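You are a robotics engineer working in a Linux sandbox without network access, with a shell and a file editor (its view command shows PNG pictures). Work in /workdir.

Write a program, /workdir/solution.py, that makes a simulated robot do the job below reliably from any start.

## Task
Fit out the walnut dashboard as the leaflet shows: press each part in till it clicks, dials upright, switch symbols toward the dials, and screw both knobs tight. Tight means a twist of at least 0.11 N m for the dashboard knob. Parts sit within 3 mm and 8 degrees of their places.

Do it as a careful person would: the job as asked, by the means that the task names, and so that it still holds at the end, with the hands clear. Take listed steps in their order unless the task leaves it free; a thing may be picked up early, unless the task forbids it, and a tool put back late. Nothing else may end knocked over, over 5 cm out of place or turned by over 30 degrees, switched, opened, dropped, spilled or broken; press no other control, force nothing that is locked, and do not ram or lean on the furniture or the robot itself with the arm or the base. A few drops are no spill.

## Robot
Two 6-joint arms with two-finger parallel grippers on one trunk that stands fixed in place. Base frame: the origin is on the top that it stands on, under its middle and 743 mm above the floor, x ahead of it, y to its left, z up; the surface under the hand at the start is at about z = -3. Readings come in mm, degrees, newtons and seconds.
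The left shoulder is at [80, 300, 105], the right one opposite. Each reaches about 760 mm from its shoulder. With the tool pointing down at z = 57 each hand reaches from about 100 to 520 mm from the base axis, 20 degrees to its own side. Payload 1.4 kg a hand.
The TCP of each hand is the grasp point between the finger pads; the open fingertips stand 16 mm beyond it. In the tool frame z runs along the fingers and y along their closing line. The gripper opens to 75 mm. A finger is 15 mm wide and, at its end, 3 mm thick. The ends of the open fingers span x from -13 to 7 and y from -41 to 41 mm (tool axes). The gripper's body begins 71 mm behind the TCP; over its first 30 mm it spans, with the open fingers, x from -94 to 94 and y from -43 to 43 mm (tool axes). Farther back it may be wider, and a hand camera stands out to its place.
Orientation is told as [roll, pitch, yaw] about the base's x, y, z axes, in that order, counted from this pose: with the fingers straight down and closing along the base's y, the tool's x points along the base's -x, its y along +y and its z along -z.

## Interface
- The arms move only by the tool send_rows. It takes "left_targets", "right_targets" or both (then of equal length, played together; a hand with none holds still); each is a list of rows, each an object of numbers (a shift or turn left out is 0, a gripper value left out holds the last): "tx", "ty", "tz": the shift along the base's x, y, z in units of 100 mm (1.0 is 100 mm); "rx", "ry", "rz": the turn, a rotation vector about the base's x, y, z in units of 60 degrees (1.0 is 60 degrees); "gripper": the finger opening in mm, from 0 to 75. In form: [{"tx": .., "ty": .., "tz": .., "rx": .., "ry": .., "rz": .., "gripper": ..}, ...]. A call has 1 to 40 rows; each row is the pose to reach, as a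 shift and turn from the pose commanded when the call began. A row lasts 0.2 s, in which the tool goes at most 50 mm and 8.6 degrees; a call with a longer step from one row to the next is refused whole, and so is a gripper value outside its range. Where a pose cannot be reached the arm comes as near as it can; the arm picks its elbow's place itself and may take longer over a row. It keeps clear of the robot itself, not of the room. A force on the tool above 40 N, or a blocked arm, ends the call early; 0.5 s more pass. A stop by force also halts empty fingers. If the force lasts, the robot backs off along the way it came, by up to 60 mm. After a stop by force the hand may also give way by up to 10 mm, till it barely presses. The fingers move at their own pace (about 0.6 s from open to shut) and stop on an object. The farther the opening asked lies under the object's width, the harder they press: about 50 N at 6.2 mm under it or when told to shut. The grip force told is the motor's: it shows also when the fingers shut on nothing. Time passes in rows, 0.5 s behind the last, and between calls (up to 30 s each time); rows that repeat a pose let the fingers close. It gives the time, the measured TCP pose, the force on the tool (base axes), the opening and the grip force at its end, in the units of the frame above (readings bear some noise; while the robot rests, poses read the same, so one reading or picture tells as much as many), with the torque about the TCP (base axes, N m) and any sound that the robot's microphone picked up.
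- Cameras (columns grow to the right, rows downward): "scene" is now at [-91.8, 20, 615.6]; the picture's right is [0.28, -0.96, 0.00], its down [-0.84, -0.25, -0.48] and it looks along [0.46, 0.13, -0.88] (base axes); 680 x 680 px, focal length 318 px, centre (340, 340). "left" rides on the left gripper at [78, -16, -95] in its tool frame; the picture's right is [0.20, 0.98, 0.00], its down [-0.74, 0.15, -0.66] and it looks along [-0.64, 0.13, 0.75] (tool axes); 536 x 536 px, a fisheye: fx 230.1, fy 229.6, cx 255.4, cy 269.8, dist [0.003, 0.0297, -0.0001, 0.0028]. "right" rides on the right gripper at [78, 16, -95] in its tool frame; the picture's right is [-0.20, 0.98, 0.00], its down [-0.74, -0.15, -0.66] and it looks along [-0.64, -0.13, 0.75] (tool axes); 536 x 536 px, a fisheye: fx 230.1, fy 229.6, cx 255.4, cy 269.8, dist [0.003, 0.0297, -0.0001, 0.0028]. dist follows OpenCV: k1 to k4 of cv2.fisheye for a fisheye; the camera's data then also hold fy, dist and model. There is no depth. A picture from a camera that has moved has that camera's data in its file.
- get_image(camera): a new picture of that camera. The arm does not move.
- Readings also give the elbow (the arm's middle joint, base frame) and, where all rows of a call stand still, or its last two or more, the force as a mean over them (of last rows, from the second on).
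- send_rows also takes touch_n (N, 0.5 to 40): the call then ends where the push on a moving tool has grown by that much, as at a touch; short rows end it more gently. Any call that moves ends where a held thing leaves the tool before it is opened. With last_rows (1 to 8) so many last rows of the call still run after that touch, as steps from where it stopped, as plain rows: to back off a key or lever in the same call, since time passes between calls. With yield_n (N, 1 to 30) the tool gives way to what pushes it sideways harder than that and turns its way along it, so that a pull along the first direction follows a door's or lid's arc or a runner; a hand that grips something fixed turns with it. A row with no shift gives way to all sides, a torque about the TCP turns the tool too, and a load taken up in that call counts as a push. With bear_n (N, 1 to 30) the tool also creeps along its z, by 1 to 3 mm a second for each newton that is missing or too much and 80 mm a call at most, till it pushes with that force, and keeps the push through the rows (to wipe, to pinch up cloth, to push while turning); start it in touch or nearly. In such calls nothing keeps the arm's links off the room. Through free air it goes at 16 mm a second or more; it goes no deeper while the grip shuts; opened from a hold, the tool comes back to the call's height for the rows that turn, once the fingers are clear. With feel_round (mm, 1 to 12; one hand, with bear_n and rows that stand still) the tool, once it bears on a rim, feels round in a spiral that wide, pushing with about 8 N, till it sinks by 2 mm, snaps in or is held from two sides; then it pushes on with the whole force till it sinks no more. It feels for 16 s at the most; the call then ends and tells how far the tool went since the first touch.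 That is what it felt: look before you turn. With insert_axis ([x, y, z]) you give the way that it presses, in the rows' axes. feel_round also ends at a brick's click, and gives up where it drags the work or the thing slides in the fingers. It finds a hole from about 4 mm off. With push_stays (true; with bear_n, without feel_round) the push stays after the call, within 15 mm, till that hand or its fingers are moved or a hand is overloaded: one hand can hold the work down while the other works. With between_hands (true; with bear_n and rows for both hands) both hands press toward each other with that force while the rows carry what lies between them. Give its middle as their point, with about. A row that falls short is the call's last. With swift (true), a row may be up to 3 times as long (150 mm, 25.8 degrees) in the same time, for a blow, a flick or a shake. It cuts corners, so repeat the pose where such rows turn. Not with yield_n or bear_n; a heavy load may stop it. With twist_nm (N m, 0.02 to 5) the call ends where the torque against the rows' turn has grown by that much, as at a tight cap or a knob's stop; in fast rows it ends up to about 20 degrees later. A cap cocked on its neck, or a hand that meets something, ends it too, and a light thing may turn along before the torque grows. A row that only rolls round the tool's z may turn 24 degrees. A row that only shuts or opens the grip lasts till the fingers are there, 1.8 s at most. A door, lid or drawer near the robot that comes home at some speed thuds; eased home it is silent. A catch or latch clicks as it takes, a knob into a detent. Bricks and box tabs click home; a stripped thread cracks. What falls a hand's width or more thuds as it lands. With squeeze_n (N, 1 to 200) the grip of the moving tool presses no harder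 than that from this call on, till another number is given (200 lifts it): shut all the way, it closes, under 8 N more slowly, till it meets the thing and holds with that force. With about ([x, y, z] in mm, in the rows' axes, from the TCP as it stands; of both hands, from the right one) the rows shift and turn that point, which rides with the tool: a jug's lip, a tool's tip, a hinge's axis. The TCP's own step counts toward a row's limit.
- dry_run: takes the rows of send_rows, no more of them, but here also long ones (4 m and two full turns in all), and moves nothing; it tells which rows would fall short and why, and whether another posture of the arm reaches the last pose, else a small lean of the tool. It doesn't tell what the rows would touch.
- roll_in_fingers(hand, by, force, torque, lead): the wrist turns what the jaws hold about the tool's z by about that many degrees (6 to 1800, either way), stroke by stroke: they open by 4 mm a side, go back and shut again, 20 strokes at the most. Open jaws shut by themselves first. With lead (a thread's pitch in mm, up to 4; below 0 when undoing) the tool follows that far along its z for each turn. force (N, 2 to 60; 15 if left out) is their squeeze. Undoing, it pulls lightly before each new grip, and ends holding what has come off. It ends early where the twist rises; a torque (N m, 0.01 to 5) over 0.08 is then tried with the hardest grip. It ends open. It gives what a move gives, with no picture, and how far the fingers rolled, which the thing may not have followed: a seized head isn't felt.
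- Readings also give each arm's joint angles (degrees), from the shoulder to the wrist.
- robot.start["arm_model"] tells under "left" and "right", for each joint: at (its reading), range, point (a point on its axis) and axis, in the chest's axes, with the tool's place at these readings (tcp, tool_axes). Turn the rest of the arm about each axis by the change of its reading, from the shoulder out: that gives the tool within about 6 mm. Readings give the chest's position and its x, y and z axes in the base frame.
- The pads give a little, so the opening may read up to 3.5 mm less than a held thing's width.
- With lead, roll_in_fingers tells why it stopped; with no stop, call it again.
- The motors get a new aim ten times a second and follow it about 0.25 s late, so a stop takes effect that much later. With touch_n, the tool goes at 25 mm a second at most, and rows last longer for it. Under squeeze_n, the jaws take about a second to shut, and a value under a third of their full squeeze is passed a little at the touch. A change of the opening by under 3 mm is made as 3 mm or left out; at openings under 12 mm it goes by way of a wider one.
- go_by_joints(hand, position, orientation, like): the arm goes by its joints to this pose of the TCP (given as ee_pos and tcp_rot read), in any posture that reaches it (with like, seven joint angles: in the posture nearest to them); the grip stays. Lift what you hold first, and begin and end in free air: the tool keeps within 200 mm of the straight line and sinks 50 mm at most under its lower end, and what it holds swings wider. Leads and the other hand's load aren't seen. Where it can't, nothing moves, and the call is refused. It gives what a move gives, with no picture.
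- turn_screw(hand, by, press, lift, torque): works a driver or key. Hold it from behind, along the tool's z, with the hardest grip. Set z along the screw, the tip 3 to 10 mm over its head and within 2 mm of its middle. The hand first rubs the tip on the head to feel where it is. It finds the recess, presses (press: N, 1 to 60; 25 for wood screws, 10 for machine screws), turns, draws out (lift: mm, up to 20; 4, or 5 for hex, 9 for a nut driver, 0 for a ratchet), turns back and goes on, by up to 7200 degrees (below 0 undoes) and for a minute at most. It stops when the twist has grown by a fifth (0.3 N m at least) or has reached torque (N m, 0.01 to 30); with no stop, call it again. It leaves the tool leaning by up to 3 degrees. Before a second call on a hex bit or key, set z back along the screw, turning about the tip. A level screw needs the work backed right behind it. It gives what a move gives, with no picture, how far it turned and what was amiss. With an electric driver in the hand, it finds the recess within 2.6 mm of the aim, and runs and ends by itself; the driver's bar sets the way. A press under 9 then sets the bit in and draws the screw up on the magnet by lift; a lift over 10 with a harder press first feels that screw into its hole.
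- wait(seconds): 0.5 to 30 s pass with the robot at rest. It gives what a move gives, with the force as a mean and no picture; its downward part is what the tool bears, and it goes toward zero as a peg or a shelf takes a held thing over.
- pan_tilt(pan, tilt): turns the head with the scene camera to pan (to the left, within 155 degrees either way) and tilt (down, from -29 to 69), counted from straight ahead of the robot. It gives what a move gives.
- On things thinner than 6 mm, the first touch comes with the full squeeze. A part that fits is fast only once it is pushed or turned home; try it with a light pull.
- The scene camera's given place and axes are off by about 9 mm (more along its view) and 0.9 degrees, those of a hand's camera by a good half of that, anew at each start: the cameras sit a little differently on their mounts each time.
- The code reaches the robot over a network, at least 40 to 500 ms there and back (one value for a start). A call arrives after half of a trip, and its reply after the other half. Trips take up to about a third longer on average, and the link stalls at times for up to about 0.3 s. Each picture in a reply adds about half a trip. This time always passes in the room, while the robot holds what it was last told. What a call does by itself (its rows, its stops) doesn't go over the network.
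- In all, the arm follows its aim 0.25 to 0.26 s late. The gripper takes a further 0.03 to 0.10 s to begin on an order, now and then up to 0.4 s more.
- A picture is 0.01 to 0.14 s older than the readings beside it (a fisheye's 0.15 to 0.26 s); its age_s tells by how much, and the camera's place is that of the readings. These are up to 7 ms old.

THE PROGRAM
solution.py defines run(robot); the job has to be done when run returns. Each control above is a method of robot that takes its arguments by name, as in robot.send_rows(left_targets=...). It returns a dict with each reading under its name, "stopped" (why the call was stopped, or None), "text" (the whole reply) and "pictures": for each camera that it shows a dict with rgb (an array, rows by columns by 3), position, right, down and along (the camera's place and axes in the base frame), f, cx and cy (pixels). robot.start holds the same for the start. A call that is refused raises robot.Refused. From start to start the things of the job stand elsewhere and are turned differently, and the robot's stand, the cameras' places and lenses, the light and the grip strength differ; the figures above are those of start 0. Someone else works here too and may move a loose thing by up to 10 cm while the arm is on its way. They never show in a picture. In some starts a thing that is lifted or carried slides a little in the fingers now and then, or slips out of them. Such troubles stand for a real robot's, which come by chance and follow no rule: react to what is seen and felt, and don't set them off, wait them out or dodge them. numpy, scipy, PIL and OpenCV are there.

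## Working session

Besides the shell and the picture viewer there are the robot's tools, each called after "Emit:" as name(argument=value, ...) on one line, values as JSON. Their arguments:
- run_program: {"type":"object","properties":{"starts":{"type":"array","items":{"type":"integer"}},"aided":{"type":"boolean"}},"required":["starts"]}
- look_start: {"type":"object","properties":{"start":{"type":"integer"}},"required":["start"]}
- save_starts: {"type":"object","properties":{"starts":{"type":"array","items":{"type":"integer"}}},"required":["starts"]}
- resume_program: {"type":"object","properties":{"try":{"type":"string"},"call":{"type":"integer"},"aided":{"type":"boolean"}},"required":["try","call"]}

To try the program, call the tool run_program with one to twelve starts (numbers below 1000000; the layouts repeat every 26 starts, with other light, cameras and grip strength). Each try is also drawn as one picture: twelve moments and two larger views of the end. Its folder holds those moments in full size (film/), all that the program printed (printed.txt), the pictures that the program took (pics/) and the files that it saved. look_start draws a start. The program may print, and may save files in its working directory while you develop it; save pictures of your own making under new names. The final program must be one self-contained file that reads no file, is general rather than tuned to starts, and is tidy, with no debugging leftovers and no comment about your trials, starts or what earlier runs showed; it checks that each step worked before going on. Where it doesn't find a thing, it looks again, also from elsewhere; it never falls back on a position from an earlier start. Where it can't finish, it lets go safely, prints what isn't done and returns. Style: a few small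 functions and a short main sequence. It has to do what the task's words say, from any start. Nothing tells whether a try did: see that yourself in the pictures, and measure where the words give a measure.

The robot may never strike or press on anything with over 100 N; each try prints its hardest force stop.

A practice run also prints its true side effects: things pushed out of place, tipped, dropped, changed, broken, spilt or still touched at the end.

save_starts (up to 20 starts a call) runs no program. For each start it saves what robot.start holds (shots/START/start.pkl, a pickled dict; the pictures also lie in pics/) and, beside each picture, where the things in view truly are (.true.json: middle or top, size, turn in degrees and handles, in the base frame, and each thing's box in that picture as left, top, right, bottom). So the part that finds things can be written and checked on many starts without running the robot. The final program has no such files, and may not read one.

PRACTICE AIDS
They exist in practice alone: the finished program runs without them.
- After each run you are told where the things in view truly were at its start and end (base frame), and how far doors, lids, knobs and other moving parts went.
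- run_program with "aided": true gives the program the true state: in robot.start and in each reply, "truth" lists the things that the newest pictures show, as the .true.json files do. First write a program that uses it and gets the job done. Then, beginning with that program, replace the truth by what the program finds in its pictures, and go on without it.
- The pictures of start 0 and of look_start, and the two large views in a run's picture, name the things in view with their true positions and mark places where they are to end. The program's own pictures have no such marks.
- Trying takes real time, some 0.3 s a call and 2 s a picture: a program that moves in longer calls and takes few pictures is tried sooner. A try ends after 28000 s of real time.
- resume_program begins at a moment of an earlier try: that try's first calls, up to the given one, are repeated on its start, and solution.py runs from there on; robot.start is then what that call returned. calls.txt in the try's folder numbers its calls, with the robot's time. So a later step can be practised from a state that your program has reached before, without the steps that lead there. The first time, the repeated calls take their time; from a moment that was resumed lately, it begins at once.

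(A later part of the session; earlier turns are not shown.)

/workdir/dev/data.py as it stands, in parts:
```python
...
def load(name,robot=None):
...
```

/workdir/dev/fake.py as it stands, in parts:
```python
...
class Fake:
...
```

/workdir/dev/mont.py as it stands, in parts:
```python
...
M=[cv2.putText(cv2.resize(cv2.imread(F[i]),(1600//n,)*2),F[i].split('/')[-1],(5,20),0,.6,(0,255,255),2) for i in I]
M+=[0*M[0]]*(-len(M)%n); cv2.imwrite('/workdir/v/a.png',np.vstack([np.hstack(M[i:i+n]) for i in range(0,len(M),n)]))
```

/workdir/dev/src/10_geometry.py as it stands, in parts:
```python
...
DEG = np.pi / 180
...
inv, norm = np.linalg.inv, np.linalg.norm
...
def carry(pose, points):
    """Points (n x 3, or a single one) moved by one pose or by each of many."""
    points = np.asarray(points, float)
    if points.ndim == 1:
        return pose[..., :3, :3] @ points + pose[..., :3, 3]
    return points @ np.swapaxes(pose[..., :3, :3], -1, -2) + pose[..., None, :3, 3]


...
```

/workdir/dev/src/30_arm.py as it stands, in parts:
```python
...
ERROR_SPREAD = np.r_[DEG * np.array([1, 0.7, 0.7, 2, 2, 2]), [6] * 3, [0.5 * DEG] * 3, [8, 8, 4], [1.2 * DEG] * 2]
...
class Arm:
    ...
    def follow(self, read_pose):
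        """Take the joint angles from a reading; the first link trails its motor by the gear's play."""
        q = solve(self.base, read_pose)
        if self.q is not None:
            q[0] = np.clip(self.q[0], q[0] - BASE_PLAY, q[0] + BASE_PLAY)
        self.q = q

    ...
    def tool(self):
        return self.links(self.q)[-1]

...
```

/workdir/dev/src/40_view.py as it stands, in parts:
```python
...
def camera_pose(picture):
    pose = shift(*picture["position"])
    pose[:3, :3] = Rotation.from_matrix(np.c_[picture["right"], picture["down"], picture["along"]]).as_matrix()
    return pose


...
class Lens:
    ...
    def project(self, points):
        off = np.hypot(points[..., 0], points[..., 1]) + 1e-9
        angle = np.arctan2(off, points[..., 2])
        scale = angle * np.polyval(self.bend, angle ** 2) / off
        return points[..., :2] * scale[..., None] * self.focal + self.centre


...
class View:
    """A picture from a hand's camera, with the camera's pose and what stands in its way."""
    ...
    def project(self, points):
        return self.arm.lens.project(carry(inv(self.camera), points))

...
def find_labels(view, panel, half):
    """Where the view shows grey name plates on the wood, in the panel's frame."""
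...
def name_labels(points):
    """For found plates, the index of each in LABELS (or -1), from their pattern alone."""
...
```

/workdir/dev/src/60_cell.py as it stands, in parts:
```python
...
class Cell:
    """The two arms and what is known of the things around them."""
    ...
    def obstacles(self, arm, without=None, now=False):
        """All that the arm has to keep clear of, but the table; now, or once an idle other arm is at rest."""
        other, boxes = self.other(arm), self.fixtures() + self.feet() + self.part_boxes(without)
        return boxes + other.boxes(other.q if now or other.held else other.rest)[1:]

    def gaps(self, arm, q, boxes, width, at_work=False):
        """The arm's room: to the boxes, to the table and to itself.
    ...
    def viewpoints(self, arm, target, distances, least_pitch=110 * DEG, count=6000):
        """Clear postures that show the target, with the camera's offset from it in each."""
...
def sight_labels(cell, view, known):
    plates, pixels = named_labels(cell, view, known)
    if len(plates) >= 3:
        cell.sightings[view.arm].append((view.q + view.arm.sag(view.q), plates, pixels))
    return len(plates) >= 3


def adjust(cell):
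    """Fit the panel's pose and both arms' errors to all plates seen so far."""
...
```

Emit:
run_program(starts=[2000,2001,2002,2003,2004,2005,2006,2007,2008,2009,2010,2011])

```text
start 2000: the program ran to its end; ended at 2938 s after 1574 calls; force stops 0; side effects: none; picture: runs/031_start2000/film.png
truly, at the start (base frame, mm): oil dial gauge middle [495.0, 413.0, 18.0], turned 169.0 degrees; water dial gauge middle [243.0, 594.0, 18.0], turned -149.0 degrees; fuel dial gauge middle [337.0, 590.0, 18.0], turned -103.0 degrees; amps dial gauge middle [164.0, 467.0, 18.0], turned 15.0 degrees; air vent middle [333.0, 478.0, 18.0], turned 45.0 degrees; air vent middle [423.0, 294.0, 18.0], turned -45.0 degrees; lights switch middle [466.0, -73.0, 8.0], turned 177.0 degrees; wipers switch middle [445.0, 43.0, 8.0], turned 128.0 degrees; fan switch middle [543.0, -235.0, 8.0], turned 63.0 degrees; fog switch middle [499.0, -334.0, 8.0], turned -63.0 degrees; green warning lamp middle [223.0, -229.0, 6.0], turned -64.0 degrees; blue warning lamp middle [362.0, -258.0, 6.0], turned -113.0 degrees; cigar lighter middle [336.0, -194.0, 9.0], turned -165.0 degrees; dashboard knob middle [279.0, -233.0, 9.0], turned -91.0 degrees; dashboard knob middle [418.0, -103.0, 9.0], turned 14.0 degrees; drilled block middle [442.0, -218.0, 9.0], turned -88.0 degrees
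truly, at the end (base frame, mm): oil dial gauge middle [348.0, 248.0, 57.0], turned -88.0 degrees; water dial gauge middle [351.0, 172.0, 57.0], turned -87.0 degrees; fuel dial gauge middle [353.0, 97.0, 57.0], turned -88.0 degrees; amps dial gauge middle [356.0, 21.0, 57.0], turned -88.0 degrees; air vent middle [345.0, 324.0, 57.0], turned 17.0 degrees; air vent middle [358.0, -55.0, 57.0], turned 108.0 degrees; lights switch middle [243.0, 231.0, 64.0], turned -88.0 degrees; wipers switch middle [244.0, 181.0, 64.0], turned -88.0 degrees; hazard switch middle [246.0, 131.0, 64.0], turned -88.0 degrees; fan switch middle [248.0, 81.0, 64.0], turned -88.0 degrees; fog switch middle [249.0, 31.0, 64.0], turned -88.0 degrees; green warning lamp middle [291.0, 182.0, 66.0], turned -134.0 degrees; red warning lamp middle [293.0, 133.0, 66.0], turned -97.0 degrees; blue warning lamp middle [294.0, 83.0, 66.0], turned -103.0 degrees; cigar lighter middle [260.0, -59.0, 64.0], turned -105.0 degrees; dashboard knob middle [247.0, 331.0, 86.0], turned 48.0 degrees
truly, parts that move: degreaser spray trigger turns from 0 (shut) to 20 (open) degrees: -0 at the start, -0 to -0 on the way, -0 at the end
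black vent: it has turned too far in the fingers
The dashboard is fitted out.

start 2001: the program ran to its end; ended at 3458 s after 1699 calls; force stops 0; side effects: none; picture: runs/031_start2001/film.png
truly, at the start (base frame, mm): oil dial gauge middle [387.0, 510.0, 14.0], turned 103.0 degrees; water dial gauge middle [494.0, 280.0, 14.0], turned -134.0 degrees; amps dial gauge middle [298.0, 528.0, 14.0], turned -15.0 degrees; air vent middle [129.0, 470.0, 14.0], turned 2.0 degrees; air vent middle [506.0, 482.0, 14.0], turned -59.0 degrees; lights switch middle [565.0, -252.0, 3.0], turned 54.0 degrees; wipers switch middle [415.0, -349.0, 3.0], turned -115.0 degrees; hazard switch middle [342.0, -209.0, 3.0], turned 65.0 degrees; fan switch middle [149.0, 69.0, 3.0], turned 161.0 degrees; fog switch middle [450.0, -74.0, 3.0], turned 123.0 degrees; green warning lamp middle [198.0, -184.0, 1.0], turned -114.0 degrees; red warning lamp middle [197.0, -387.0, 1.0], turned -130.0 degrees; blue warning lamp middle [336.0, -380.0, 1.0], turned -47.0 degrees; cigar lighter middle [157.0, -51.0, 4.0], turned -173.0 degrees; dashboard knob middle [136.0, -219.0, 5.0], turned 179.0 degrees; dashboard knob middle [250.0, -264.0, 5.0], turned 116.0 degrees
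truly, at the end (base frame, mm): oil dial gauge middle [404.0, 256.0, 52.0], turned -95.0 degrees; water dial gauge middle [396.0, 180.0, 52.0], turned -95.0 degrees; fuel dial gauge middle [388.0, 104.0, 52.0], turned -95.0 degrees; amps dial gauge middle [381.0, 29.0, 52.0], turned -96.0 degrees; air vent middle [373.0, -47.0, 52.0], turned -154.0 degrees; air vent middle [411.0, 331.0, 52.0], turned -78.0 degrees; lights switch middle [297.0, 252.0, 59.0], turned -95.0 degrees; wipers switch middle [292.0, 202.0, 59.0], turned -95.0 degrees; hazard switch middle [287.0, 153.0, 59.0], turned -96.0 degrees; fan switch middle [282.0, 103.0, 59.0], turned -96.0 degrees; fog switch middle [277.0, 53.0, 59.0], turned -96.0 degrees; green warning lamp middle [338.0, 198.0, 62.0], turned -130.0 degrees; red warning lamp middle [333.0, 148.0, 62.0], turned -128.0 degrees; blue warning lamp middle [328.0, 98.0, 62.0], turned -61.0 degrees; cigar lighter middle [276.0, -37.0, 59.0], turned -95.0 degrees; dashboard knob middle [309.0, 299.0, 81.0], turned 10.0 degrees
green dial: the arm was stopped on its way
green dial: it slipped out of the fingers
green dial: it is not where it was seen
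The dashboard is fitted out.

start 2002: the program ran to its end; ended at 3045 s after 1633 calls; force stops 0; side effects: none; picture: runs/031_start2002/film.png
truly, at the start (base frame, mm): oil dial gauge middle [347.0, 610.0, 19.0], turned -122.0 degrees; water dial gauge middle [53.0, 548.0, 19.0], turned -3.0 degrees; fuel dial gauge middle [516.0, 537.0, 19.0], turned -23.0 degrees; amps dial gauge middle [376.0, 477.0, 19.0], turned 92.0 degrees; air vent middle [470.0, 375.0, 19.0], turned -73.0 degrees; air vent middle [143.0, 588.0, 19.0], turned -122.0 degrees; lights switch middle [454.0, 46.0, 9.0], turned 46.0 degrees; hazard switch middle [159.0, -120.0, 9.0], turned -126.0 degrees; fog switch middle [225.0, -284.0, 9.0], turned -75.0 degrees; green warning lamp middle [249.0, -355.0, 6.0], turned -66.0 degrees; red warning lamp middle [565.0, -89.0, 6.0], turned -143.0 degrees; cigar lighter middle [36.0, -131.0, 10.0], turned -119.0 degrees; dashboard knob middle [316.0, -180.0, 10.0], turned -14.0 degrees; drilled block middle [429.0, -177.0, 10.0], turned -92.0 degrees; dashboard leaflet middle [612.0, 173.0, 130.0], turned -92.0 degrees
truly, at the end (base frame, mm): oil dial gauge middle [364.0, 294.0, 57.0], turned -91.0 degrees; water dial gauge middle [362.0, 218.0, 57.0], turned -91.0 degrees; fuel dial gauge middle [360.0, 142.0, 57.0], turned -92.0 degrees; amps dial gauge middle [358.0, 66.0, 57.0], turned -90.0 degrees; air vent middle [355.0, -10.0, 57.0], turned -136.0 degrees; air vent middle [366.0, 370.0, 57.0], turned 176.0 degrees; lights switch middle [258.0, 283.0, 64.0], turned -92.0 degrees; wipers switch middle [256.0, 233.0, 64.0], turned -92.0 degrees; hazard switch middle [255.0, 183.0, 64.0], turned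 -91.0 degrees; fan switch middle [253.0, 133.0, 64.0], turned -92.0 degrees; fog switch middle [252.0, 83.0, 64.0], turned -92.0 degrees; green warning lamp middle [303.0, 232.0, 67.0], turned -154.0 degrees; red warning lamp middle [302.0, 182.0, 67.0], turned -127.0 degrees; blue warning lamp middle [300.0, 132.0, 67.0], turned -80.0 degrees; cigar lighter middle [258.0, -7.0, 64.0], turned 97.0 degrees; dashboard knob middle [267.0, 331.0, 86.0], turned -111.0 degrees
truly, parts that move: degreaser spray trigger turns from 0 (shut) to 20 (open) degrees: -0 at the start, -0 to -0 on the way, -0 at the end
red dial: it slipped out of the fingers
red dial: it is not where it was seen
The dashboard is fitted out.

start 2003: the program ran to its end; ended at 3174 s after 1717 calls; force stops 0; side effects: none; picture: runs/031_start2003/film.png
truly, at the start (base frame, mm): oil dial gauge middle [491.0, 309.0, 14.0], turned -51.0 degrees; water dial gauge middle [205.0, 726.0, 14.0], turned 7.0 degrees; fuel dial gauge middle [531.0, 637.0, 14.0], turned -26.0 degrees; amps dial gauge middle [227.0, 577.0, 14.0], turned 66.0 degrees; air vent middle [329.0, 751.0, 14.0], turned 31.0 degrees; air vent middle [391.0, 532.0, 14.0], turned 134.0 degrees; lights switch middle [533.0, -88.0, 4.0], turned -64.0 degrees; wipers switch middle [214.0, -221.0, 4.0], turned 8.0 degrees; hazard switch middle [121.0, 4.0, 4.0], turned 71.0 degrees; fan switch middle [491.0, -282.0, 4.0], turned -178.0 degrees; fog switch middle [605.0, -83.0, 4.0], turned -94.0 degrees; green warning lamp middle [536.0, -168.0, 1.0], turned 3.0 degrees; red warning lamp middle [151.0, -230.0, 1.0], turned 93.0 degrees; blue warning lamp middle [478.0, 44.0, 1.0], turned -134.0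 degrees; cigar lighter middle [196.0, -82.0, 5.0], turned -109.0 degrees; dashboard knob middle [472.0, -32.0, 5.0], turned 155.0 degrees
truly, at the end (base frame, mm): oil dial gauge middle [394.0, 337.0, 52.0], turned -95.0 degrees; water dial gauge middle [385.0, 261.0, 52.0], turned -96.0 degrees; fuel dial gauge middle [377.0, 186.0, 52.0], turned -96.0 degrees; amps dial gauge middle [368.0, 110.0, 52.0], turned -96.0 degrees; air vent middle [359.0, 35.0, 52.0], turned -66.0 degrees; air vent middle [402.0, 412.0, 52.0], turned 127.0 degrees; lights switch middle [287.0, 335.0, 59.0], turned -96.0 degrees; wipers switch middle [281.0, 285.0, 59.0], turned -95.0 degrees; hazard switch middle [275.0, 236.0, 59.0], turned -96.0 degrees; fan switch middle [270.0, 186.0, 59.0], turned -96.0 degrees; fog switch middle [264.0, 136.0, 59.0], turned -96.0 degrees; green warning lamp middle [328.0, 280.0, 62.0], turned 28.0 degrees; red warning lamp middle [322.0, 230.0, 62.0], turned 54.0 degrees; blue warning lamp middle [317.0, 181.0, 62.0], turned 124.0 degrees; cigar lighter middle [262.0, 46.0, 59.0], turned -154.0 degrees; dashboard knob middle [300.0, 382.0, 81.0], turned 164.0 degrees
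white switch: it slipped out of the fingers
white switch: it is not where it was seen
The dashboard is fitted out.

start 2004: the program ran to its end; ended at 3213 s after 1588 calls; force stops 0; side effects: none; picture: runs/031_start2004/film.png
truly, at the start (base frame, mm): oil dial gauge middle [325.0, 141.0, 20.0], turned -81.0 degrees; water dial gauge middle [127.0, -64.0, 20.0], turned 100.0 degrees; fuel dial gauge middle [472.0, -41.0, 20.0], turned 33.0 degrees; amps dial gauge middle [104.0, 32.0, 20.0], turned 42.0 degrees; air vent middle [562.0, 117.0, 20.0], turned 38.0 degrees; air vent middle [83.0, 143.0, 20.0], turned 161.0 degrees; lights switch middle [521.0, -682.0, 10.0], turned -178.0 degrees; wipers switch middle [178.0, -241.0, 10.0], turned 150.0 degrees; hazard switch middle [466.0, -730.0, 10.0], turned -39.0 degrees; fan switch middle [346.0, -649.0, 10.0], turned 5.0 degrees; fog switch middle [179.0, -373.0, 10.0], turned 21.0 degrees; green warning lamp middle [217.0, -680.0, 7.0], turned 39.0 degrees; red warning lamp middle [179.0, -609.0, 7.0], turned 145.0 degrees; blue warning lamp middle [523.0, -394.0, 7.0], turned -87.0 degrees; cigar lighter middle [403.0, -645.0, 11.0], turned -114.0 degrees; dashboard knob middle [624.0, -529.0, 11.0], turned 110.0 degrees
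truly, at the end (base frame, mm): oil dial gauge middle [384.0, -104.0, 58.0], turned -84.0 degrees; water dial gauge middle [390.0, -180.0, 58.0], turned -84.0 degrees; fuel dial gauge middle [396.0, -256.0, 58.0], turned -85.0 degrees; amps dial gauge middle [403.0, -331.0, 58.0], turned -85.0 degrees; air vent middle [378.0, -28.0, 58.0], turned 13.0 degrees; air vent middle [409.0, -407.0, 58.0], turned 45.0 degrees; lights switch middle [279.0, -127.0, 65.0], turned -85.0 degrees; wipers switch middle [284.0, -177.0, 65.0], turned -85.0 degrees; hazard switch middle [288.0, -226.0, 65.0], turned -86.0 degrees; fan switch middle [292.0, -276.0, 65.0], turned -85.0 degrees; fog switch middle [296.0, -326.0, 65.0], turned -85.0 degrees; green warning lamp middle [330.0, -173.0, 68.0], turned -126.0 degrees; red warning lamp middle [335.0, -223.0, 68.0], turned -126.0 degrees; blue warning lamp middle [339.0, -272.0, 68.0], turned -122.0 degrees; cigar lighter middle [311.0, -415.0, 65.0], turned 75.0 degrees; dashboard knob middle [284.0, -78.0, 87.0], turned -136.0 degrees
blue lamp: it has turned too far in the fingers
white switch: it slipped out of the fingers
white switch: it is not where it was seen
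The dashboard is fitted out.

start 2005: the program ran to its end; ended at 3631 s after 1783 calls; force stops 0; side effects: none; picture: runs/031_start2005/film.png
truly, at the start (base frame, mm): oil dial gauge middle [461.0, 484.0, 19.0], turned 71.0 degrees; water dial gauge middle [190.0, 546.0, 19.0], turned 101.0 degrees; fuel dial gauge middle [169.0, 698.0, 19.0], turned -149.0 degrees; amps dial gauge middle [286.0, 536.0, 19.0], turned -173.0 degrees; air vent middle [281.0, 673.0, 19.0], turned 174.0 degrees; air vent middle [542.0, 598.0, 19.0], turned -130.0 degrees; lights switch middle [133.0, 20.0, 9.0], turned 166.0 degrees; wipers switch middle [214.0, -216.0, 9.0], turned 11.0 degrees; hazard switch middle [441.0, -25.0, 9.0], turned 52.0 degrees; fan switch middle [510.0, -282.0, 9.0], turned -43.0 degrees; fog switch middle [108.0, 82.0, 9.0], turned -144.0 degrees; green warning lamp middle [523.0, -134.0, 7.0], turned -113.0 degrees; red warning lamp middle [652.0, -180.0, 7.0], turned -45.0 degrees; cigar lighter middle [299.0, -60.0, 10.0], turned -20.0 degrees; dashboard knob middle [609.0, -70.0, 10.0], turned 75.0 degrees; dashboard knob middle [296.0, -202.0, 10.0], turned 23.0 degrees
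truly, at the end (base frame, mm): oil dial gauge middle [344.0, 324.0, 57.0], turned -87.0 degrees; water dial gauge middle [348.0, 248.0, 57.0], turned -86.0 degrees; fuel dial gauge middle [352.0, 172.0, 57.0], turned -86.0 degrees; amps dial gauge middle [357.0, 96.0, 57.0], turned -86.0 degrees; air vent middle [339.0, 400.0, 57.0], turned 131.0 degrees; air vent middle [361.0, 20.0, 57.0], turned 158.0 degrees; lights switch middle [239.0, 304.0, 64.0], turned -87.0 degrees; wipers switch middle [241.0, 254.0, 64.0], turned -87.0 degrees; hazard switch middle [244.0, 204.0, 64.0], turned -87.0 degrees; fan switch middle [247.0, 154.0, 64.0], turned -87.0 degrees; green warning lamp middle [288.0, 257.0, 67.0], turned -75.0 degrees; red warning lamp middle [291.0, 207.0, 67.0], turned 49.0 degrees; blue warning lamp middle [294.0, 157.0, 67.0], turned -98.0 degrees; dashboard knob middle [244.0, 352.0, 86.0], turned -152.0 degrees; dashboard knob middle [241.0, 404.0, 86.0], turned 116.0 degrees; drilled block middle [448.0, -140.0, 10.0], turned -87.0 degrees
blue dial: it is not where it was seen
blue switch: it slipped out of the fingers
blue switch: it is not where it was seen
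red switch: it slipped out of the fingers
red switch: it is not where it was seen
The dashboard is fitted out.

start 2006: the program ran to its end; ended at 3431 s after 1794 calls; force stops 0; side effects: none; picture: runs/031_start2006/film.png
truly, at the start (base frame, mm): oil dial gauge middle [395.0, 515.0, 20.0], turned -4.0 degrees; water dial gauge middle [151.0, 580.0, 20.0], turned 94.0 degrees; fuel dial gauge middle [-71.0, 509.0, 20.0], turned -106.0 degrees; amps dial gauge middle [392.0, 649.0, 20.0], turned -50.0 degrees; air vent middle [304.0, 558.0, 20.0], turned 16.0 degrees; air vent middle [394.0, 414.0, 20.0], turned -4.0 degrees; lights switch middle [134.0, 83.0, 10.0], turned 30.0 degrees; wipers switch middle [136.0, -94.0, 10.0], turned 55.0 degrees; hazard switch middle [27.0, -87.0, 10.0], turned 16.0 degrees; fan switch middle [226.0, -156.0, 10.0], turned -30.0 degrees; fog switch middle [418.0, 18.0, 10.0], turned 76.0 degrees; green warning lamp middle [43.0, -148.0, 8.0], turned 27.0 degrees; red warning lamp middle [343.0, -215.0, 8.0], turned 84.0 degrees; blue warning lamp middle [372.0, 173.0, 8.0], turned 68.0 degrees; cigar lighter middle [1.0, 83.0, 11.0], turned -17.0 degrees; dashboard knob middle [483.0, -235.0, 11.0], turned -12.0 degrees
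truly, at the end (base frame, mm): oil dial gauge middle [296.0, 343.0, 58.0], turned -86.0 degrees; water dial gauge middle [301.0, 267.0, 58.0], turned -84.0 degrees; fuel dial gauge middle [307.0, 191.0, 58.0], turned -85.0 degrees; amps dial gauge middle [312.0, 115.0, 58.0], turned -86.0 degrees; air vent middle [291.0, 419.0, 58.0], turned 4.0 degrees; air vent middle [318.0, 40.0, 58.0], turned -59.0 degrees; lights switch middle [191.0, 321.0, 65.0], turned -85.0 degrees; wipers switch middle [195.0, 271.0, 65.0], turned -86.0 degrees; hazard switch middle [198.0, 222.0, 65.0], turned -86.0 degrees; fan switch middle [202.0, 172.0, 65.0], turned -86.0 degrees; fog switch middle [206.0, 122.0, 65.0], turned -86.0 degrees; green warning lamp middle [242.0, 275.0, 68.0], turned -112.0 degrees; red warning lamp middle [245.0, 225.0, 68.0], turned 65.0 degrees; blue warning lamp middle [249.0, 175.0, 68.0], turned -104.0 degrees; cigar lighter middle [220.0, 33.0, 65.0], turned 165.0 degrees; dashboard knob middle [196.0, 370.0, 87.0], turned 154.0 degrees
red lamp: it does not go in
The dashboard is fitted out.

start 2007: the program ran to its end; ended at 3488 s after 1752 calls; force stops 0; side effects: none; picture: runs/031_start2007/film.png
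truly, at the start (base frame, mm): oil dial gauge middle [130.0, 42.0, 14.0], turned 60.0 degrees; water dial gauge middle [283.0, 306.0, 14.0], turned 33.0 degrees; fuel dial gauge middle [417.0, 265.0, 14.0], turned 86.0 degrees; amps dial gauge middle [472.0, 15.0, 14.0], turned 79.0 degrees; air vent middle [182.0, 211.0, 14.0], turned 103.0 degrees; air vent middle [342.0, 406.0, 14.0], turned 40.0 degrees; lights switch middle [287.0, -432.0, 4.0], turned -22.0 degrees; wipers switch middle [175.0, -331.0, 4.0], turned -69.0 degrees; hazard switch middle [313.0, -543.0, 4.0], turned 175.0 degrees; fan switch middle [567.0, -343.0, 4.0], turned -154.0 degrees; fog switch middle [122.0, -449.0, 4.0], turned -75.0 degrees; green warning lamp middle [565.0, -416.0, 2.0], turned -125.0 degrees; red warning lamp middle [392.0, -584.0, 2.0], turned 93.0 degrees; blue warning lamp middle [447.0, -575.0, 2.0], turned -172.0 degrees; cigar lighter middle [138.0, -530.0, 5.0], turned -34.0 degrees; dashboard knob middle [178.0, -430.0, 5.0], turned -95.0 degrees
truly, at the end (base frame, mm): oil dial gauge middle [382.0, 50.0, 53.0], turned -93.0 degrees; water dial gauge middle [377.0, -26.0, 53.0], turned -93.0 degrees; fuel dial gauge middle [372.0, -102.0, 53.0], turned -93.0 degrees; amps dial gauge middle [368.0, -177.0, 53.0], turned -93.0 degrees; air vent middle [363.0, -253.0, 53.0], turned 40.0 degrees; air vent middle [387.0, 126.0, 53.0], turned -9.0 degrees; lights switch middle [275.0, 43.0, 60.0], turned -94.0 degrees; wipers switch middle [272.0, -7.0, 60.0], turned -94.0 degrees; hazard switch middle [269.0, -57.0, 60.0], turned -93.0 degrees; fan switch middle [266.0, -107.0, 60.0], turned -94.0 degrees; fog switch middle [263.0, -157.0, 60.0], turned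 -94.0 degrees; green warning lamp middle [319.0, -10.0, 62.0], turned -128.0 degrees; red warning lamp middle [316.0, -60.0, 62.0], turned -150.0 degrees; blue warning lamp middle [313.0, -110.0, 62.0], turned -150.0 degrees; cigar lighter middle [265.0, -247.0, 60.0], turned -66.0 degrees; dashboard knob middle [290.0, 142.0, 82.0], turned 71.0 degrees
black knob: it does not go in
The dashboard is fitted out.

start 2008: the program ran to its end; ended at 3328 s after 1717 calls; force stops 4, the hardest at 54 N; side effects: none; picture: runs/031_start2008/film.png
truly, at the start (base frame, mm): oil dial gauge middle [333.0, 314.0, 18.0], turned -168.0 degrees; water dial gauge middle [113.0, 127.0, 18.0], turned -37.0 degrees; fuel dial gauge middle [461.0, 69.0, 18.0], turned 163.0 degrees; amps dial gauge middle [184.0, 233.0, 18.0], turned -16.0 degrees; air vent middle [439.0, 259.0, 18.0], turned -166.0 degrees; air vent middle [468.0, -54.0, 18.0], turned 68.0 degrees; lights switch middle [320.0, -560.0, 8.0], turned 59.0 degrees; wipers switch middle [494.0, -187.0, 8.0], turned 153.0 degrees; hazard switch middle [476.0, -596.0, 8.0], turned -98.0 degrees; fan switch middle [198.0, -174.0, 8.0], turned 61.0 degrees; fog switch middle [337.0, -443.0, 8.0], turned -59.0 degrees; green warning lamp middle [397.0, -368.0, 5.0], turned -83.0 degrees; red warning lamp middle [456.0, -363.0, 5.0], turned -97.0 degrees; blue warning lamp middle [388.0, -546.0, 6.0], turned 72.0 degrees; cigar lighter middle [613.0, -424.0, 9.0], turned 16.0 degrees; dashboard knob middle [427.0, -444.0, 9.0], turned 86.0 degrees
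truly, at the end (base frame, mm): oil dial gauge middle [375.0, 4.0, 56.0], turned -83.0 degrees; water dial gauge middle [383.0, -72.0, 56.0], turned -83.0 degrees; fuel dial gauge middle [392.0, -147.0, 56.0], turned -83.0 degrees; amps dial gauge middle [400.0, -223.0, 56.0], turned -84.0 degrees; air vent middle [367.0, 79.0, 56.0], turned 155.0 degrees; air vent middle [408.0, -298.0, 56.0], turned 61.0 degrees; lights switch middle [271.0, -22.0, 63.0], turned -84.0 degrees; wipers switch middle [277.0, -71.0, 63.0], turned -84.0 degrees; hazard switch middle [282.0, -121.0, 63.0], turned -84.0 degrees; fan switch middle [288.0, -171.0, 63.0], turned -84.0 degrees; fog switch middle [293.0, -220.0, 63.0], turned -84.0 degrees; green warning lamp middle [323.0, -66.0, 66.0], turned -71.0 degrees; red warning lamp middle [329.0, -116.0, 66.0], turned -86.0 degrees; blue warning lamp middle [334.0, -166.0, 66.0], turned -141.0 degrees; cigar lighter middle [311.0, -309.0, 63.0], turned -124.0 degrees; dashboard knob middle [268.0, 79.0, 85.0], turned -179.0 degrees
blue dial: it slipped out of the fingers
blue dial: it is not where it was seen
blue switch: it slipped out of the fingers
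blue switch: it is not where it was seen
green switch: the fingers missed it
green switch: the fingers missed it
The dashboard is fitted out.

start 2009: the program ran to its end; ended at 3461 s after 1591 calls; force stops 0; side effects: none; picture: runs/031_start2009/film.png
truly, at the start (base frame, mm): oil dial gauge middle [79.0, -116.0, 18.0], turned -71.0 degrees; water dial gauge middle [50.0, 119.0, 18.0], turned 15.0 degrees; fuel dial gauge middle [389.0, 134.0, 18.0], turned 104.0 degrees; amps dial gauge middle [272.0, 165.0, 18.0], turned 47.0 degrees; air vent middle [417.0, 302.0, 18.0], turned 80.0 degrees; air vent middle [458.0, -102.0, 18.0], turned -172.0 degrees; lights switch middle [387.0, -622.0, 8.0], turned -107.0 degrees; wipers switch middle [565.0, -646.0, 8.0], turned -74.0 degrees; hazard switch middle [229.0, -410.0, 8.0], turned -9.0 degrees; fan switch middle [229.0, -660.0, 8.0], turned 113.0 degrees; fog switch middle [326.0, -698.0, 8.0], turned 8.0 degrees; green warning lamp middle [459.0, -665.0, 6.0], turned -117.0 degrees; red warning lamp middle [358.0, -548.0, 6.0], turned 25.0 degrees; blue warning lamp middle [497.0, -383.0, 6.0], turned -153.0 degrees; cigar lighter middle [163.0, -328.0, 9.0], turned -112.0 degrees; dashboard knob middle [313.0, -476.0, 9.0], turned -115.0 degrees
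truly, at the end (base frame, mm): oil dial gauge middle [375.0, -77.0, 57.0], turned -85.0 degrees; water dial gauge middle [382.0, -153.0, 57.0], turned -83.0 degrees; fuel dial gauge middle [388.0, -229.0, 57.0], turned -84.0 degrees; amps dial gauge middle [394.0, -304.0, 57.0], turned -85.0 degrees; air vent middle [369.0, -1.0, 57.0], turned 43.0 degrees; air vent middle [400.0, -380.0, 57.0], turned 164.0 degrees; lights switch middle [271.0, -100.0, 64.0], turned -85.0 degrees; wipers switch middle [275.0, -150.0, 64.0], turned -85.0 degrees; hazard switch middle [279.0, -199.0, 64.0], turned -86.0 degrees; fan switch middle [283.0, -249.0, 64.0], turned -85.0 degrees; fog switch middle [287.0, -299.0, 64.0], turned -85.0 degrees; blue warning lamp middle [330.0, -245.0, 66.0], turned 173.0 degrees; cigar lighter middle [303.0, -388.0, 64.0], turned -132.0 degrees; dashboard knob middle [271.0, 1.0, 86.0], turned -5.0 degrees; dashboard knob middle [275.0, -51.0, 86.0], turned 34.0 degrees; drilled block middle [492.0, -538.0, 9.0], turned -85.0 degrees
black vent: it is not where it was seen
The dashboard is fitted out.

start 2010: the program ran to its end; ended at 33 s after 52 calls; force stops 0; side effects: none; picture: runs/031_start2010/film.png
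truly, at the start (base frame, mm): oil dial gauge middle [107.0, -145.0, 17.0], turned 156.0 degrees; water dial gauge middle [76.0, 154.0, 17.0], turned -87.0 degrees; fuel dial gauge middle [250.0, 140.0, 17.0], turned 77.0 degrees; amps dial gauge middle [483.0, 64.0, 17.0], turned -15.0 degrees; air vent middle [365.0, 162.0, 17.0], turned -153.0 degrees; air vent middle [526.0, 232.0, 17.0], turned -127.0 degrees; lights switch middle [267.0, -507.0, 7.0], turned -105.0 degrees; hazard switch middle [282.0, -591.0, 7.0], turned 86.0 degrees; fan switch middle [135.0, -661.0, 7.0], turned -19.0 degrees; fog switch middle [480.0, -727.0, 7.0], turned -145.0 degrees; green warning lamp middle [389.0, -429.0, 5.0], turned -179.0 degrees; red warning lamp middle [27.0, -448.0, 5.0], turned 123.0 degrees; blue warning lamp middle [163.0, -310.0, 5.0], turned -135.0 degrees; cigar lighter middle [185.0, -503.0, 8.0], turned -17.0 degrees; dashboard knob middle [485.0, -509.0, 8.0], turned 48.0 degrees; dashboard knob middle [14.0, -510.0, 8.0], turned 167.0 degrees
truly, at the end (base frame, mm): oil dial gauge middle [107.0, -145.0, 17.0], turned 156.0 degrees; water dial gauge middle [76.0, 154.0, 17.0], turned -87.0 degrees; fuel dial gauge middle [250.0, 140.0, 17.0], turned 77.0 degrees; amps dial gauge middle [483.0, 64.0, 17.0], turned -15.0 degrees; air vent middle [365.0, 162.0, 17.0], turned -153.0 degrees; air vent middle [526.0, 232.0, 17.0], turned -127.0 degrees; lights switch middle [267.0, -507.0, 7.0], turned -105.0 degrees; wipers switch middle [153.0, -386.0, 7.0], turned 73.0 degrees; hazard switch middle [282.0, -591.0, 7.0], turned 86.0 degrees; fan switch middle [135.0, -661.0, 7.0], turned -19.0 degrees; fog switch middle [480.0, -727.0, 7.0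], turned -145.0 degrees; green warning lamp middle [389.0, -429.0, 5.0], turned -179.0 degrees; red warning lamp middle [27.0, -448.0, 5.0], turned 123.0 degrees; blue warning lamp middle [163.0, -310.0, 5.0], turned -135.0 degrees; cigar lighter middle [185.0, -503.0, 8.0], turned -17.0 degrees; dashboard knob middle [485.0, -509.0, 8.0], turned 48.0 degrees
Stopped: the dashboard was not found
Not done: yellow dial, blue dial, green dial, red dial, black vent, black vent, green lamp, red lamp, blue lamp, white switch, blue switch, red switch, green switch, yellow switch, chrome lighter, black knob, black knob

start 2011: the program ran to its end; ended at 3933 s after 1673 calls; force stops 0; side effects: none; picture: runs/031_start2011/film.png
truly, at the start (base frame, mm): oil dial gauge middle [238.0, 523.0, 18.0], turned -150.0 degrees; water dial gauge middle [95.0, 618.0, 18.0], turned -79.0 degrees; fuel dial gauge middle [329.0, 610.0, 18.0], turned 57.0 degrees; amps dial gauge middle [450.0, 731.0, 18.0], turned -105.0 degrees; air vent middle [432.0, 386.0, 18.0], turned 154.0 degrees; air vent middle [438.0, 517.0, 18.0], turned 126.0 degrees; lights switch middle [347.0, -121.0, 8.0], turned 33.0 degrees; wipers switch middle [479.0, 107.0, 8.0], turned -76.0 degrees; hazard switch middle [636.0, -248.0, 8.0], turned -122.0 degrees; fan switch middle [232.0, -136.0, 8.0], turned -153.0 degrees; fog switch middle [168.0, -216.0, 8.0], turned -13.0 degrees; green warning lamp middle [428.0, 114.0, 5.0], turned 40.0 degrees; red warning lamp middle [448.0, 279.0, 6.0], turned -22.0 degrees; blue warning lamp middle [394.0, -57.0, 6.0], turned 59.0 degrees; cigar lighter middle [121.0, -30.0, 9.0], turned -127.0 degrees; dashboard knob middle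 [305.0, -194.0, 9.0], turned 111.0 degrees
truly, at the end (base frame, mm): oil dial gauge middle [349.0, 319.0, 56.0], turned -84.0 degrees; water dial gauge middle [356.0, 244.0, 56.0], turned -84.0 degrees; fuel dial gauge middle [363.0, 168.0, 56.0], turned -84.0 degrees; amps dial gauge middle [369.0, 92.0, 56.0], turned -84.0 degrees; air vent middle [376.0, 17.0, 56.0], turned 98.0 degrees; air vent middle [342.0, 395.0, 56.0], turned 114.0 degrees; lights switch middle [245.0, 296.0, 63.0], turned -85.0 degrees; wipers switch middle [249.0, 246.0, 63.0], turned -85.0 degrees; hazard switch middle [254.0, 196.0, 63.0], turned -85.0 degrees; fan switch middle [258.0, 147.0, 63.0], turned -85.0 degrees; fog switch middle [262.0, 97.0, 63.0], turned -85.0 degrees; green warning lamp middle [296.0, 250.0, 66.0], turned 155.0 degrees; red warning lamp middle [300.0, 201.0, 66.0], turned 151.0 degrees; blue warning lamp middle [305.0, 151.0, 66.0], turned 76.0 degrees; cigar lighter middle [278.0, 8.0, 63.0], turned -130.0 degrees; dashboard knob middle [249.0, 345.0, 85.0], turned -155.0 degrees
green dial: it has moved
green dial: it is not where it was seen
chrome lighter: it slipped out of the fingers
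chrome lighter: it is not where it was seen
The dashboard is fitted out.
```

```bash
cd /workdir/runs/031_start2010; ls; head -12 calls.txt | cut -c1-400; ls pics | head; grep -n -i "force\|stop" ../031_start2008/calls.txt | cut -c1-300 | head -20; du -sh ../031_start2008
```

```text
calls.txt
film
film.png
pics
printed.txt
solution.py
1 0.8 s go_by_joints
2 2.1 s send_rows
3 2.9 s go_by_joints
4 4.3 s send_rows
5 7.3 s send_rows
6 10.3 s send_rows
7 10.4 s get_image
8 18.3 s send_rows
9 18.4 s get_image
10 20.7 s send_rows
11 20.8 s get_image
12 21.3 s get_image
000_left.json
000_left.png
000_right.json
000_right.png
000_scene.json
000_scene.png
008_left.json
008_left.png
011_left.json
011_left.png
148M	../031_start2008
```

View /workdir/runs/031_start2010/film.png

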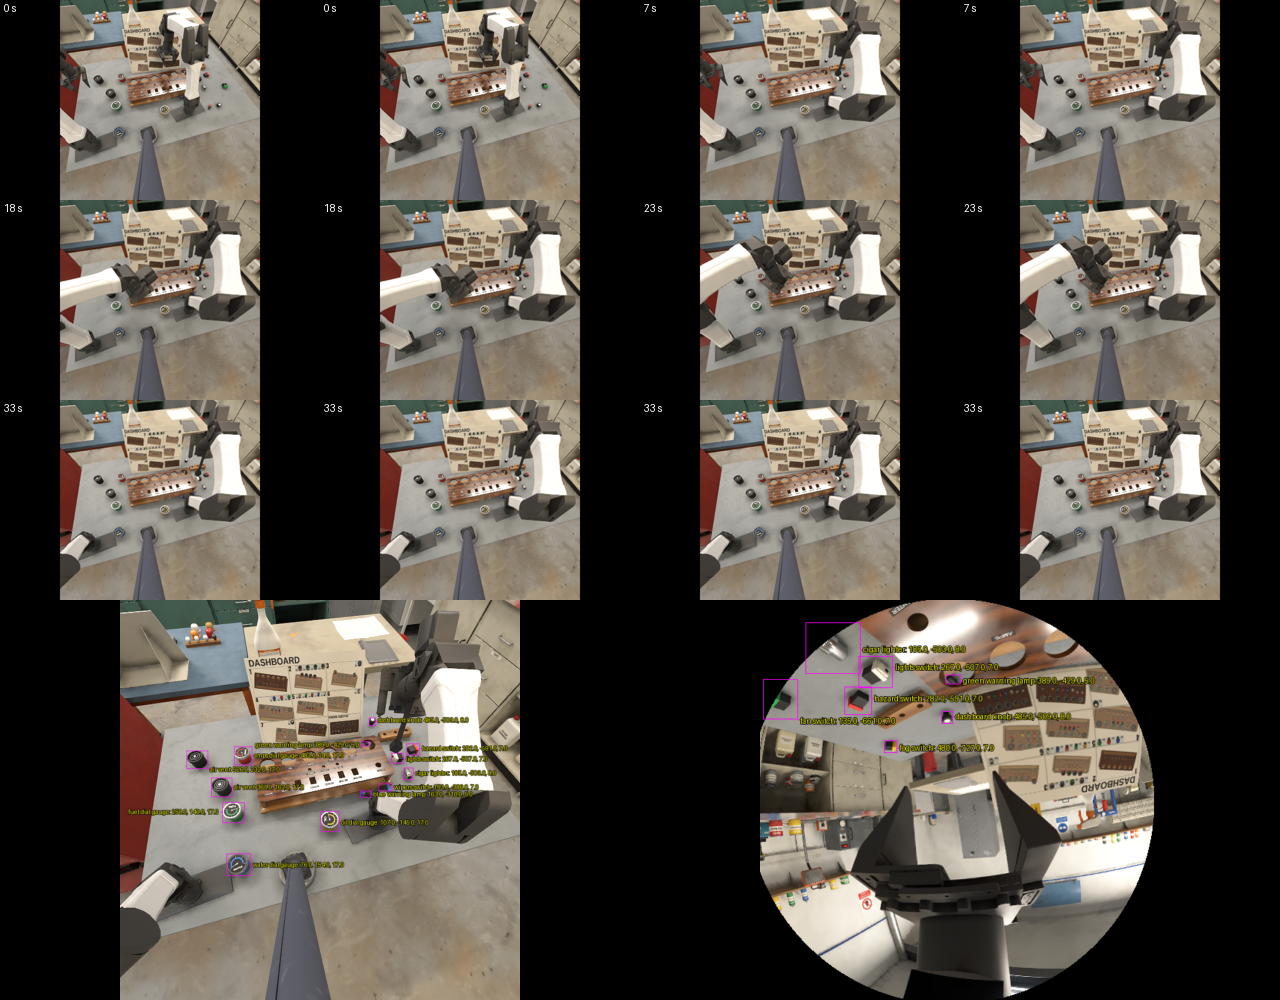

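Emit:
save_starts(starts=[2010])

```text
shots/2010: start.pkl, pics/000_scene.true.json, pics/000_right.true.json, pics/000_left.true.json
```

```bash
cd /workdir/dev; cat fake.py lib.py; ls ../runs/031_start2010/pics | head -20 | tr '\n' ' '; cat ../runs/031_start2010/pics/008_left.json
```

```text
# kinematic stand-in for offline smoke tests
from lib import *
class Fake:
    class Refused(Exception): pass
    def __init__(s,n):
        s.start=pickle.load(open(f'/workdir/shots/{n}/start.pkl','rb')); s.r={k:v for k,v in s.start.items() if k!='pictures'}; s.r['stopped']=None; s.r['text']=''; s.rows=0
        s.P={}
        for h in('left','right'):
            r,p,y=DEG*np.array(s.r[h+'_tcp_rot']); s.P[h]=shift(*s.r[h+'_ee_pos'])@turn(Z,y)@turn(Y,p)@turn(X,r)@DOWN
        s.P0=dict(s.P)
    def go_by_joints(s,**k): return dict(s.r)
    def wait(s,**k): return dict(s.r)
    def get_image(s,camera):
        p=dict(s.start['pictures'][camera]); C=s.P[camera]@inv(s.P0[camera])@camera_pose(p)
        p.update(position=C[:3,3],right=C[:3,0],down=C[:3,1],along=C[:3,2]); return {'pictures':{camera:p}}
    def send_rows(s,**k):
        for h in('left','right'):
            if h+'_targets' in k:
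                P0=s.P[h]; last=P0
                for r in k[h+'_targets']:
                    P=nudge(np.r_[0,0,0,np.array([r['rx'],r['ry'],r['rz']])*60*DEG])@P0; P[:3,3]=P0[:3,3]+100*np.array([r['tx'],r['ty'],r['tz']])
                    assert norm((P-last)[:3,3])<50 and norm(rotvec(P,last))<8.6*DEG,(P,last); last=P; s.rows+=1
                    if 'gripper' in r: s.r[h+'_width']=r['gripper']
                s.P[h]=last; s.r[h+'_ee_pos']=last[:3,3].tolist(); s.r[h+'_tcp_rot']=Rotation.from_matrix((last@DOWN)[:3,:3]).as_euler('xyz',True).tolist()
        return dict(s.r)
import glob
for _f in sorted(glob.glob('/workdir/dev/src/*.py'))+['/workdir/dev/harness.py']:
    exec(compile(open(_f).read(),_f,'exec'))
from u import *
import json
000_left.json 000_left.png 000_right.json 000_right.png 000_scene.json 000_scene.png 008_left.json 008_left.png 011_left.json 011_left.png 013_left.json 013_left.png 014_left.json 014_left.png 015_left.json 015_left.png 016_left.json 016_left.png 017_left.json 017_left.png {"position": [292.8, 47.2, 310.0], "right": [-0.8238, 0.4845, -0.2943], "down": [0.4125, 0.8684, 0.2752], "along": [0.3889, 0.1053, -0.9152], "f": 230.1, "cx": 255.4, "cy": 269.8, "fy": 229.6, "dist": [0.003, 0.0297, -0.0001, 0.0028], "model": "fisheye", "age_s": 0.216}
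```

```bash
cd /workdir/dev; cat > t82.py <<'E'
from data import *
from fake import Fake
from PIL import Image
cell=Cell(Spy(Fake(2010))); arm=cell.arms[0]; ims=[]
for f in ('008','011','013'):
    p=json.load(open(f'/workdir/runs/031_start2010/pics/{f}_left.json')); rgb=np.array(Image.open(f'/workdir/runs/031_start2010/pics/{f}_left.png').convert('RGB'))
    arm.follow(camera_pose(p)@inv(arm.mount)); v=View(arm,rgb,[],[arm])
    pts=find_labels(v,cell.panel,(520,220)); names=name_labels(pts); print(f,names,carry(cell.panel,pts)[:,:2].round().tolist())
    m=cv2.resize(rgb,None,fx=1.25,fy=1.25)
    for px,nm in zip(v.project(carry(cell.panel,pts))*1.25,names): cv2.putText(m,str(nm),px.astype(int).tolist(),0,.45,(0,255,0),1)
    ims.append(m)
    if sight_labels(cell,v,False): r=adjust(cell); print(cell.panel[:3,3],np.arctan2(*cell.panel[1::-1,0])/DEG,abs(r).max(),arm.errors/ERROR_SPREAD)
    target=carry(cell.panel,[-70,-25,0]); q,_=cell.viewpoints(arm,target,(130,270)); print(len(q),cell.gaps(arm,arm.q[None],cell.obstacles(arm),75),arm.tool()[:3,3])
Image.fromarray(np.hstack(ims)).save('/workdir/v/a.png')
E
python t82.py 2>&1 | tail -20; cat ../runs/031_start2010/calls.txt | tail -42 | tr '\n' ';'
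```

```text
008 [-1 -1 -1 -1 -1 -1 -1] [[205.0, -130.0], [214.0, -80.0], [232.0, -34.0], [241.0, 18.0], [253.0, -188.0], [284.0, -231.0], [297.0, -157.0]]
515 [[40.19 55.57 57.  ]] [340.26  60.28 191.42]
011 [-1 -1 -1 -1 -1] [[226.0, -73.0], [244.0, -28.0], [257.0, -217.0], [307.0, -144.0], [321.0, -75.0]]
494 [[41.37 46.79 57.  ]] [277.14 -24.52 157.54]
013 [ 9  8  7 13 12  4  2  1  0] [[209.0, -167.0], [217.0, -120.0], [225.0, -72.0], [243.0, -27.0], [252.0, 24.0], [273.0, -128.0], [294.0, -214.0], [307.0, -145.0], [320.0, -74.0]]
[309.41 -21.47  64.24] -32.747676991515384 87.43054787762959 [  40.52   -2.99   -0.81  174.86 -149.47  -21.68   -6.84  -33.23   11.39   12.07    2.08    3.02    5.71   25.62    3.93   20.08  -11.91]
0 [[56.83 67.26 57.  ]] [372.9  189.6  210.75]
11 20.8 s get_image;12 21.3 s get_image;13 21.5 s get_image;14 21.6 s get_image;15 21.7 s get_image;16 21.8 s get_image;17 21.9 s get_image;18 22.1 s get_image;19 22.2 s get_image;20 22.3 s get_image;21 22.4 s get_image;22 22.5 s get_image;23 22.6 s get_image;24 22.8 s get_image;25 22.9 s get_image;26 23.0 s get_image;27 23.1 s get_image;28 23.2 s get_image;29 23.4 s get_image;30 23.5 s get_image;31 23.6 s get_image;32 23.7 s get_image;33 23.8 s get_image;34 23.9 s get_image;35 24.1 s get_image;36 24.2 s get_image;37 24.3 s get_image;38 24.4 s get_image;39 24.5 s get_image;40 24.6 s get_image;41 24.8 s get_image;42 25.0 s get_image;43 25.1 s get_image;44 25.3 s get_image;45 25.4 s get_image;46 25.5 s get_image;47 25.6 s get_image;48 25.7 s get_image;49 25.9 s get_image;50 26.0 s get_image;51 26.1 s get_image;52 32.5 s send_rows;
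```

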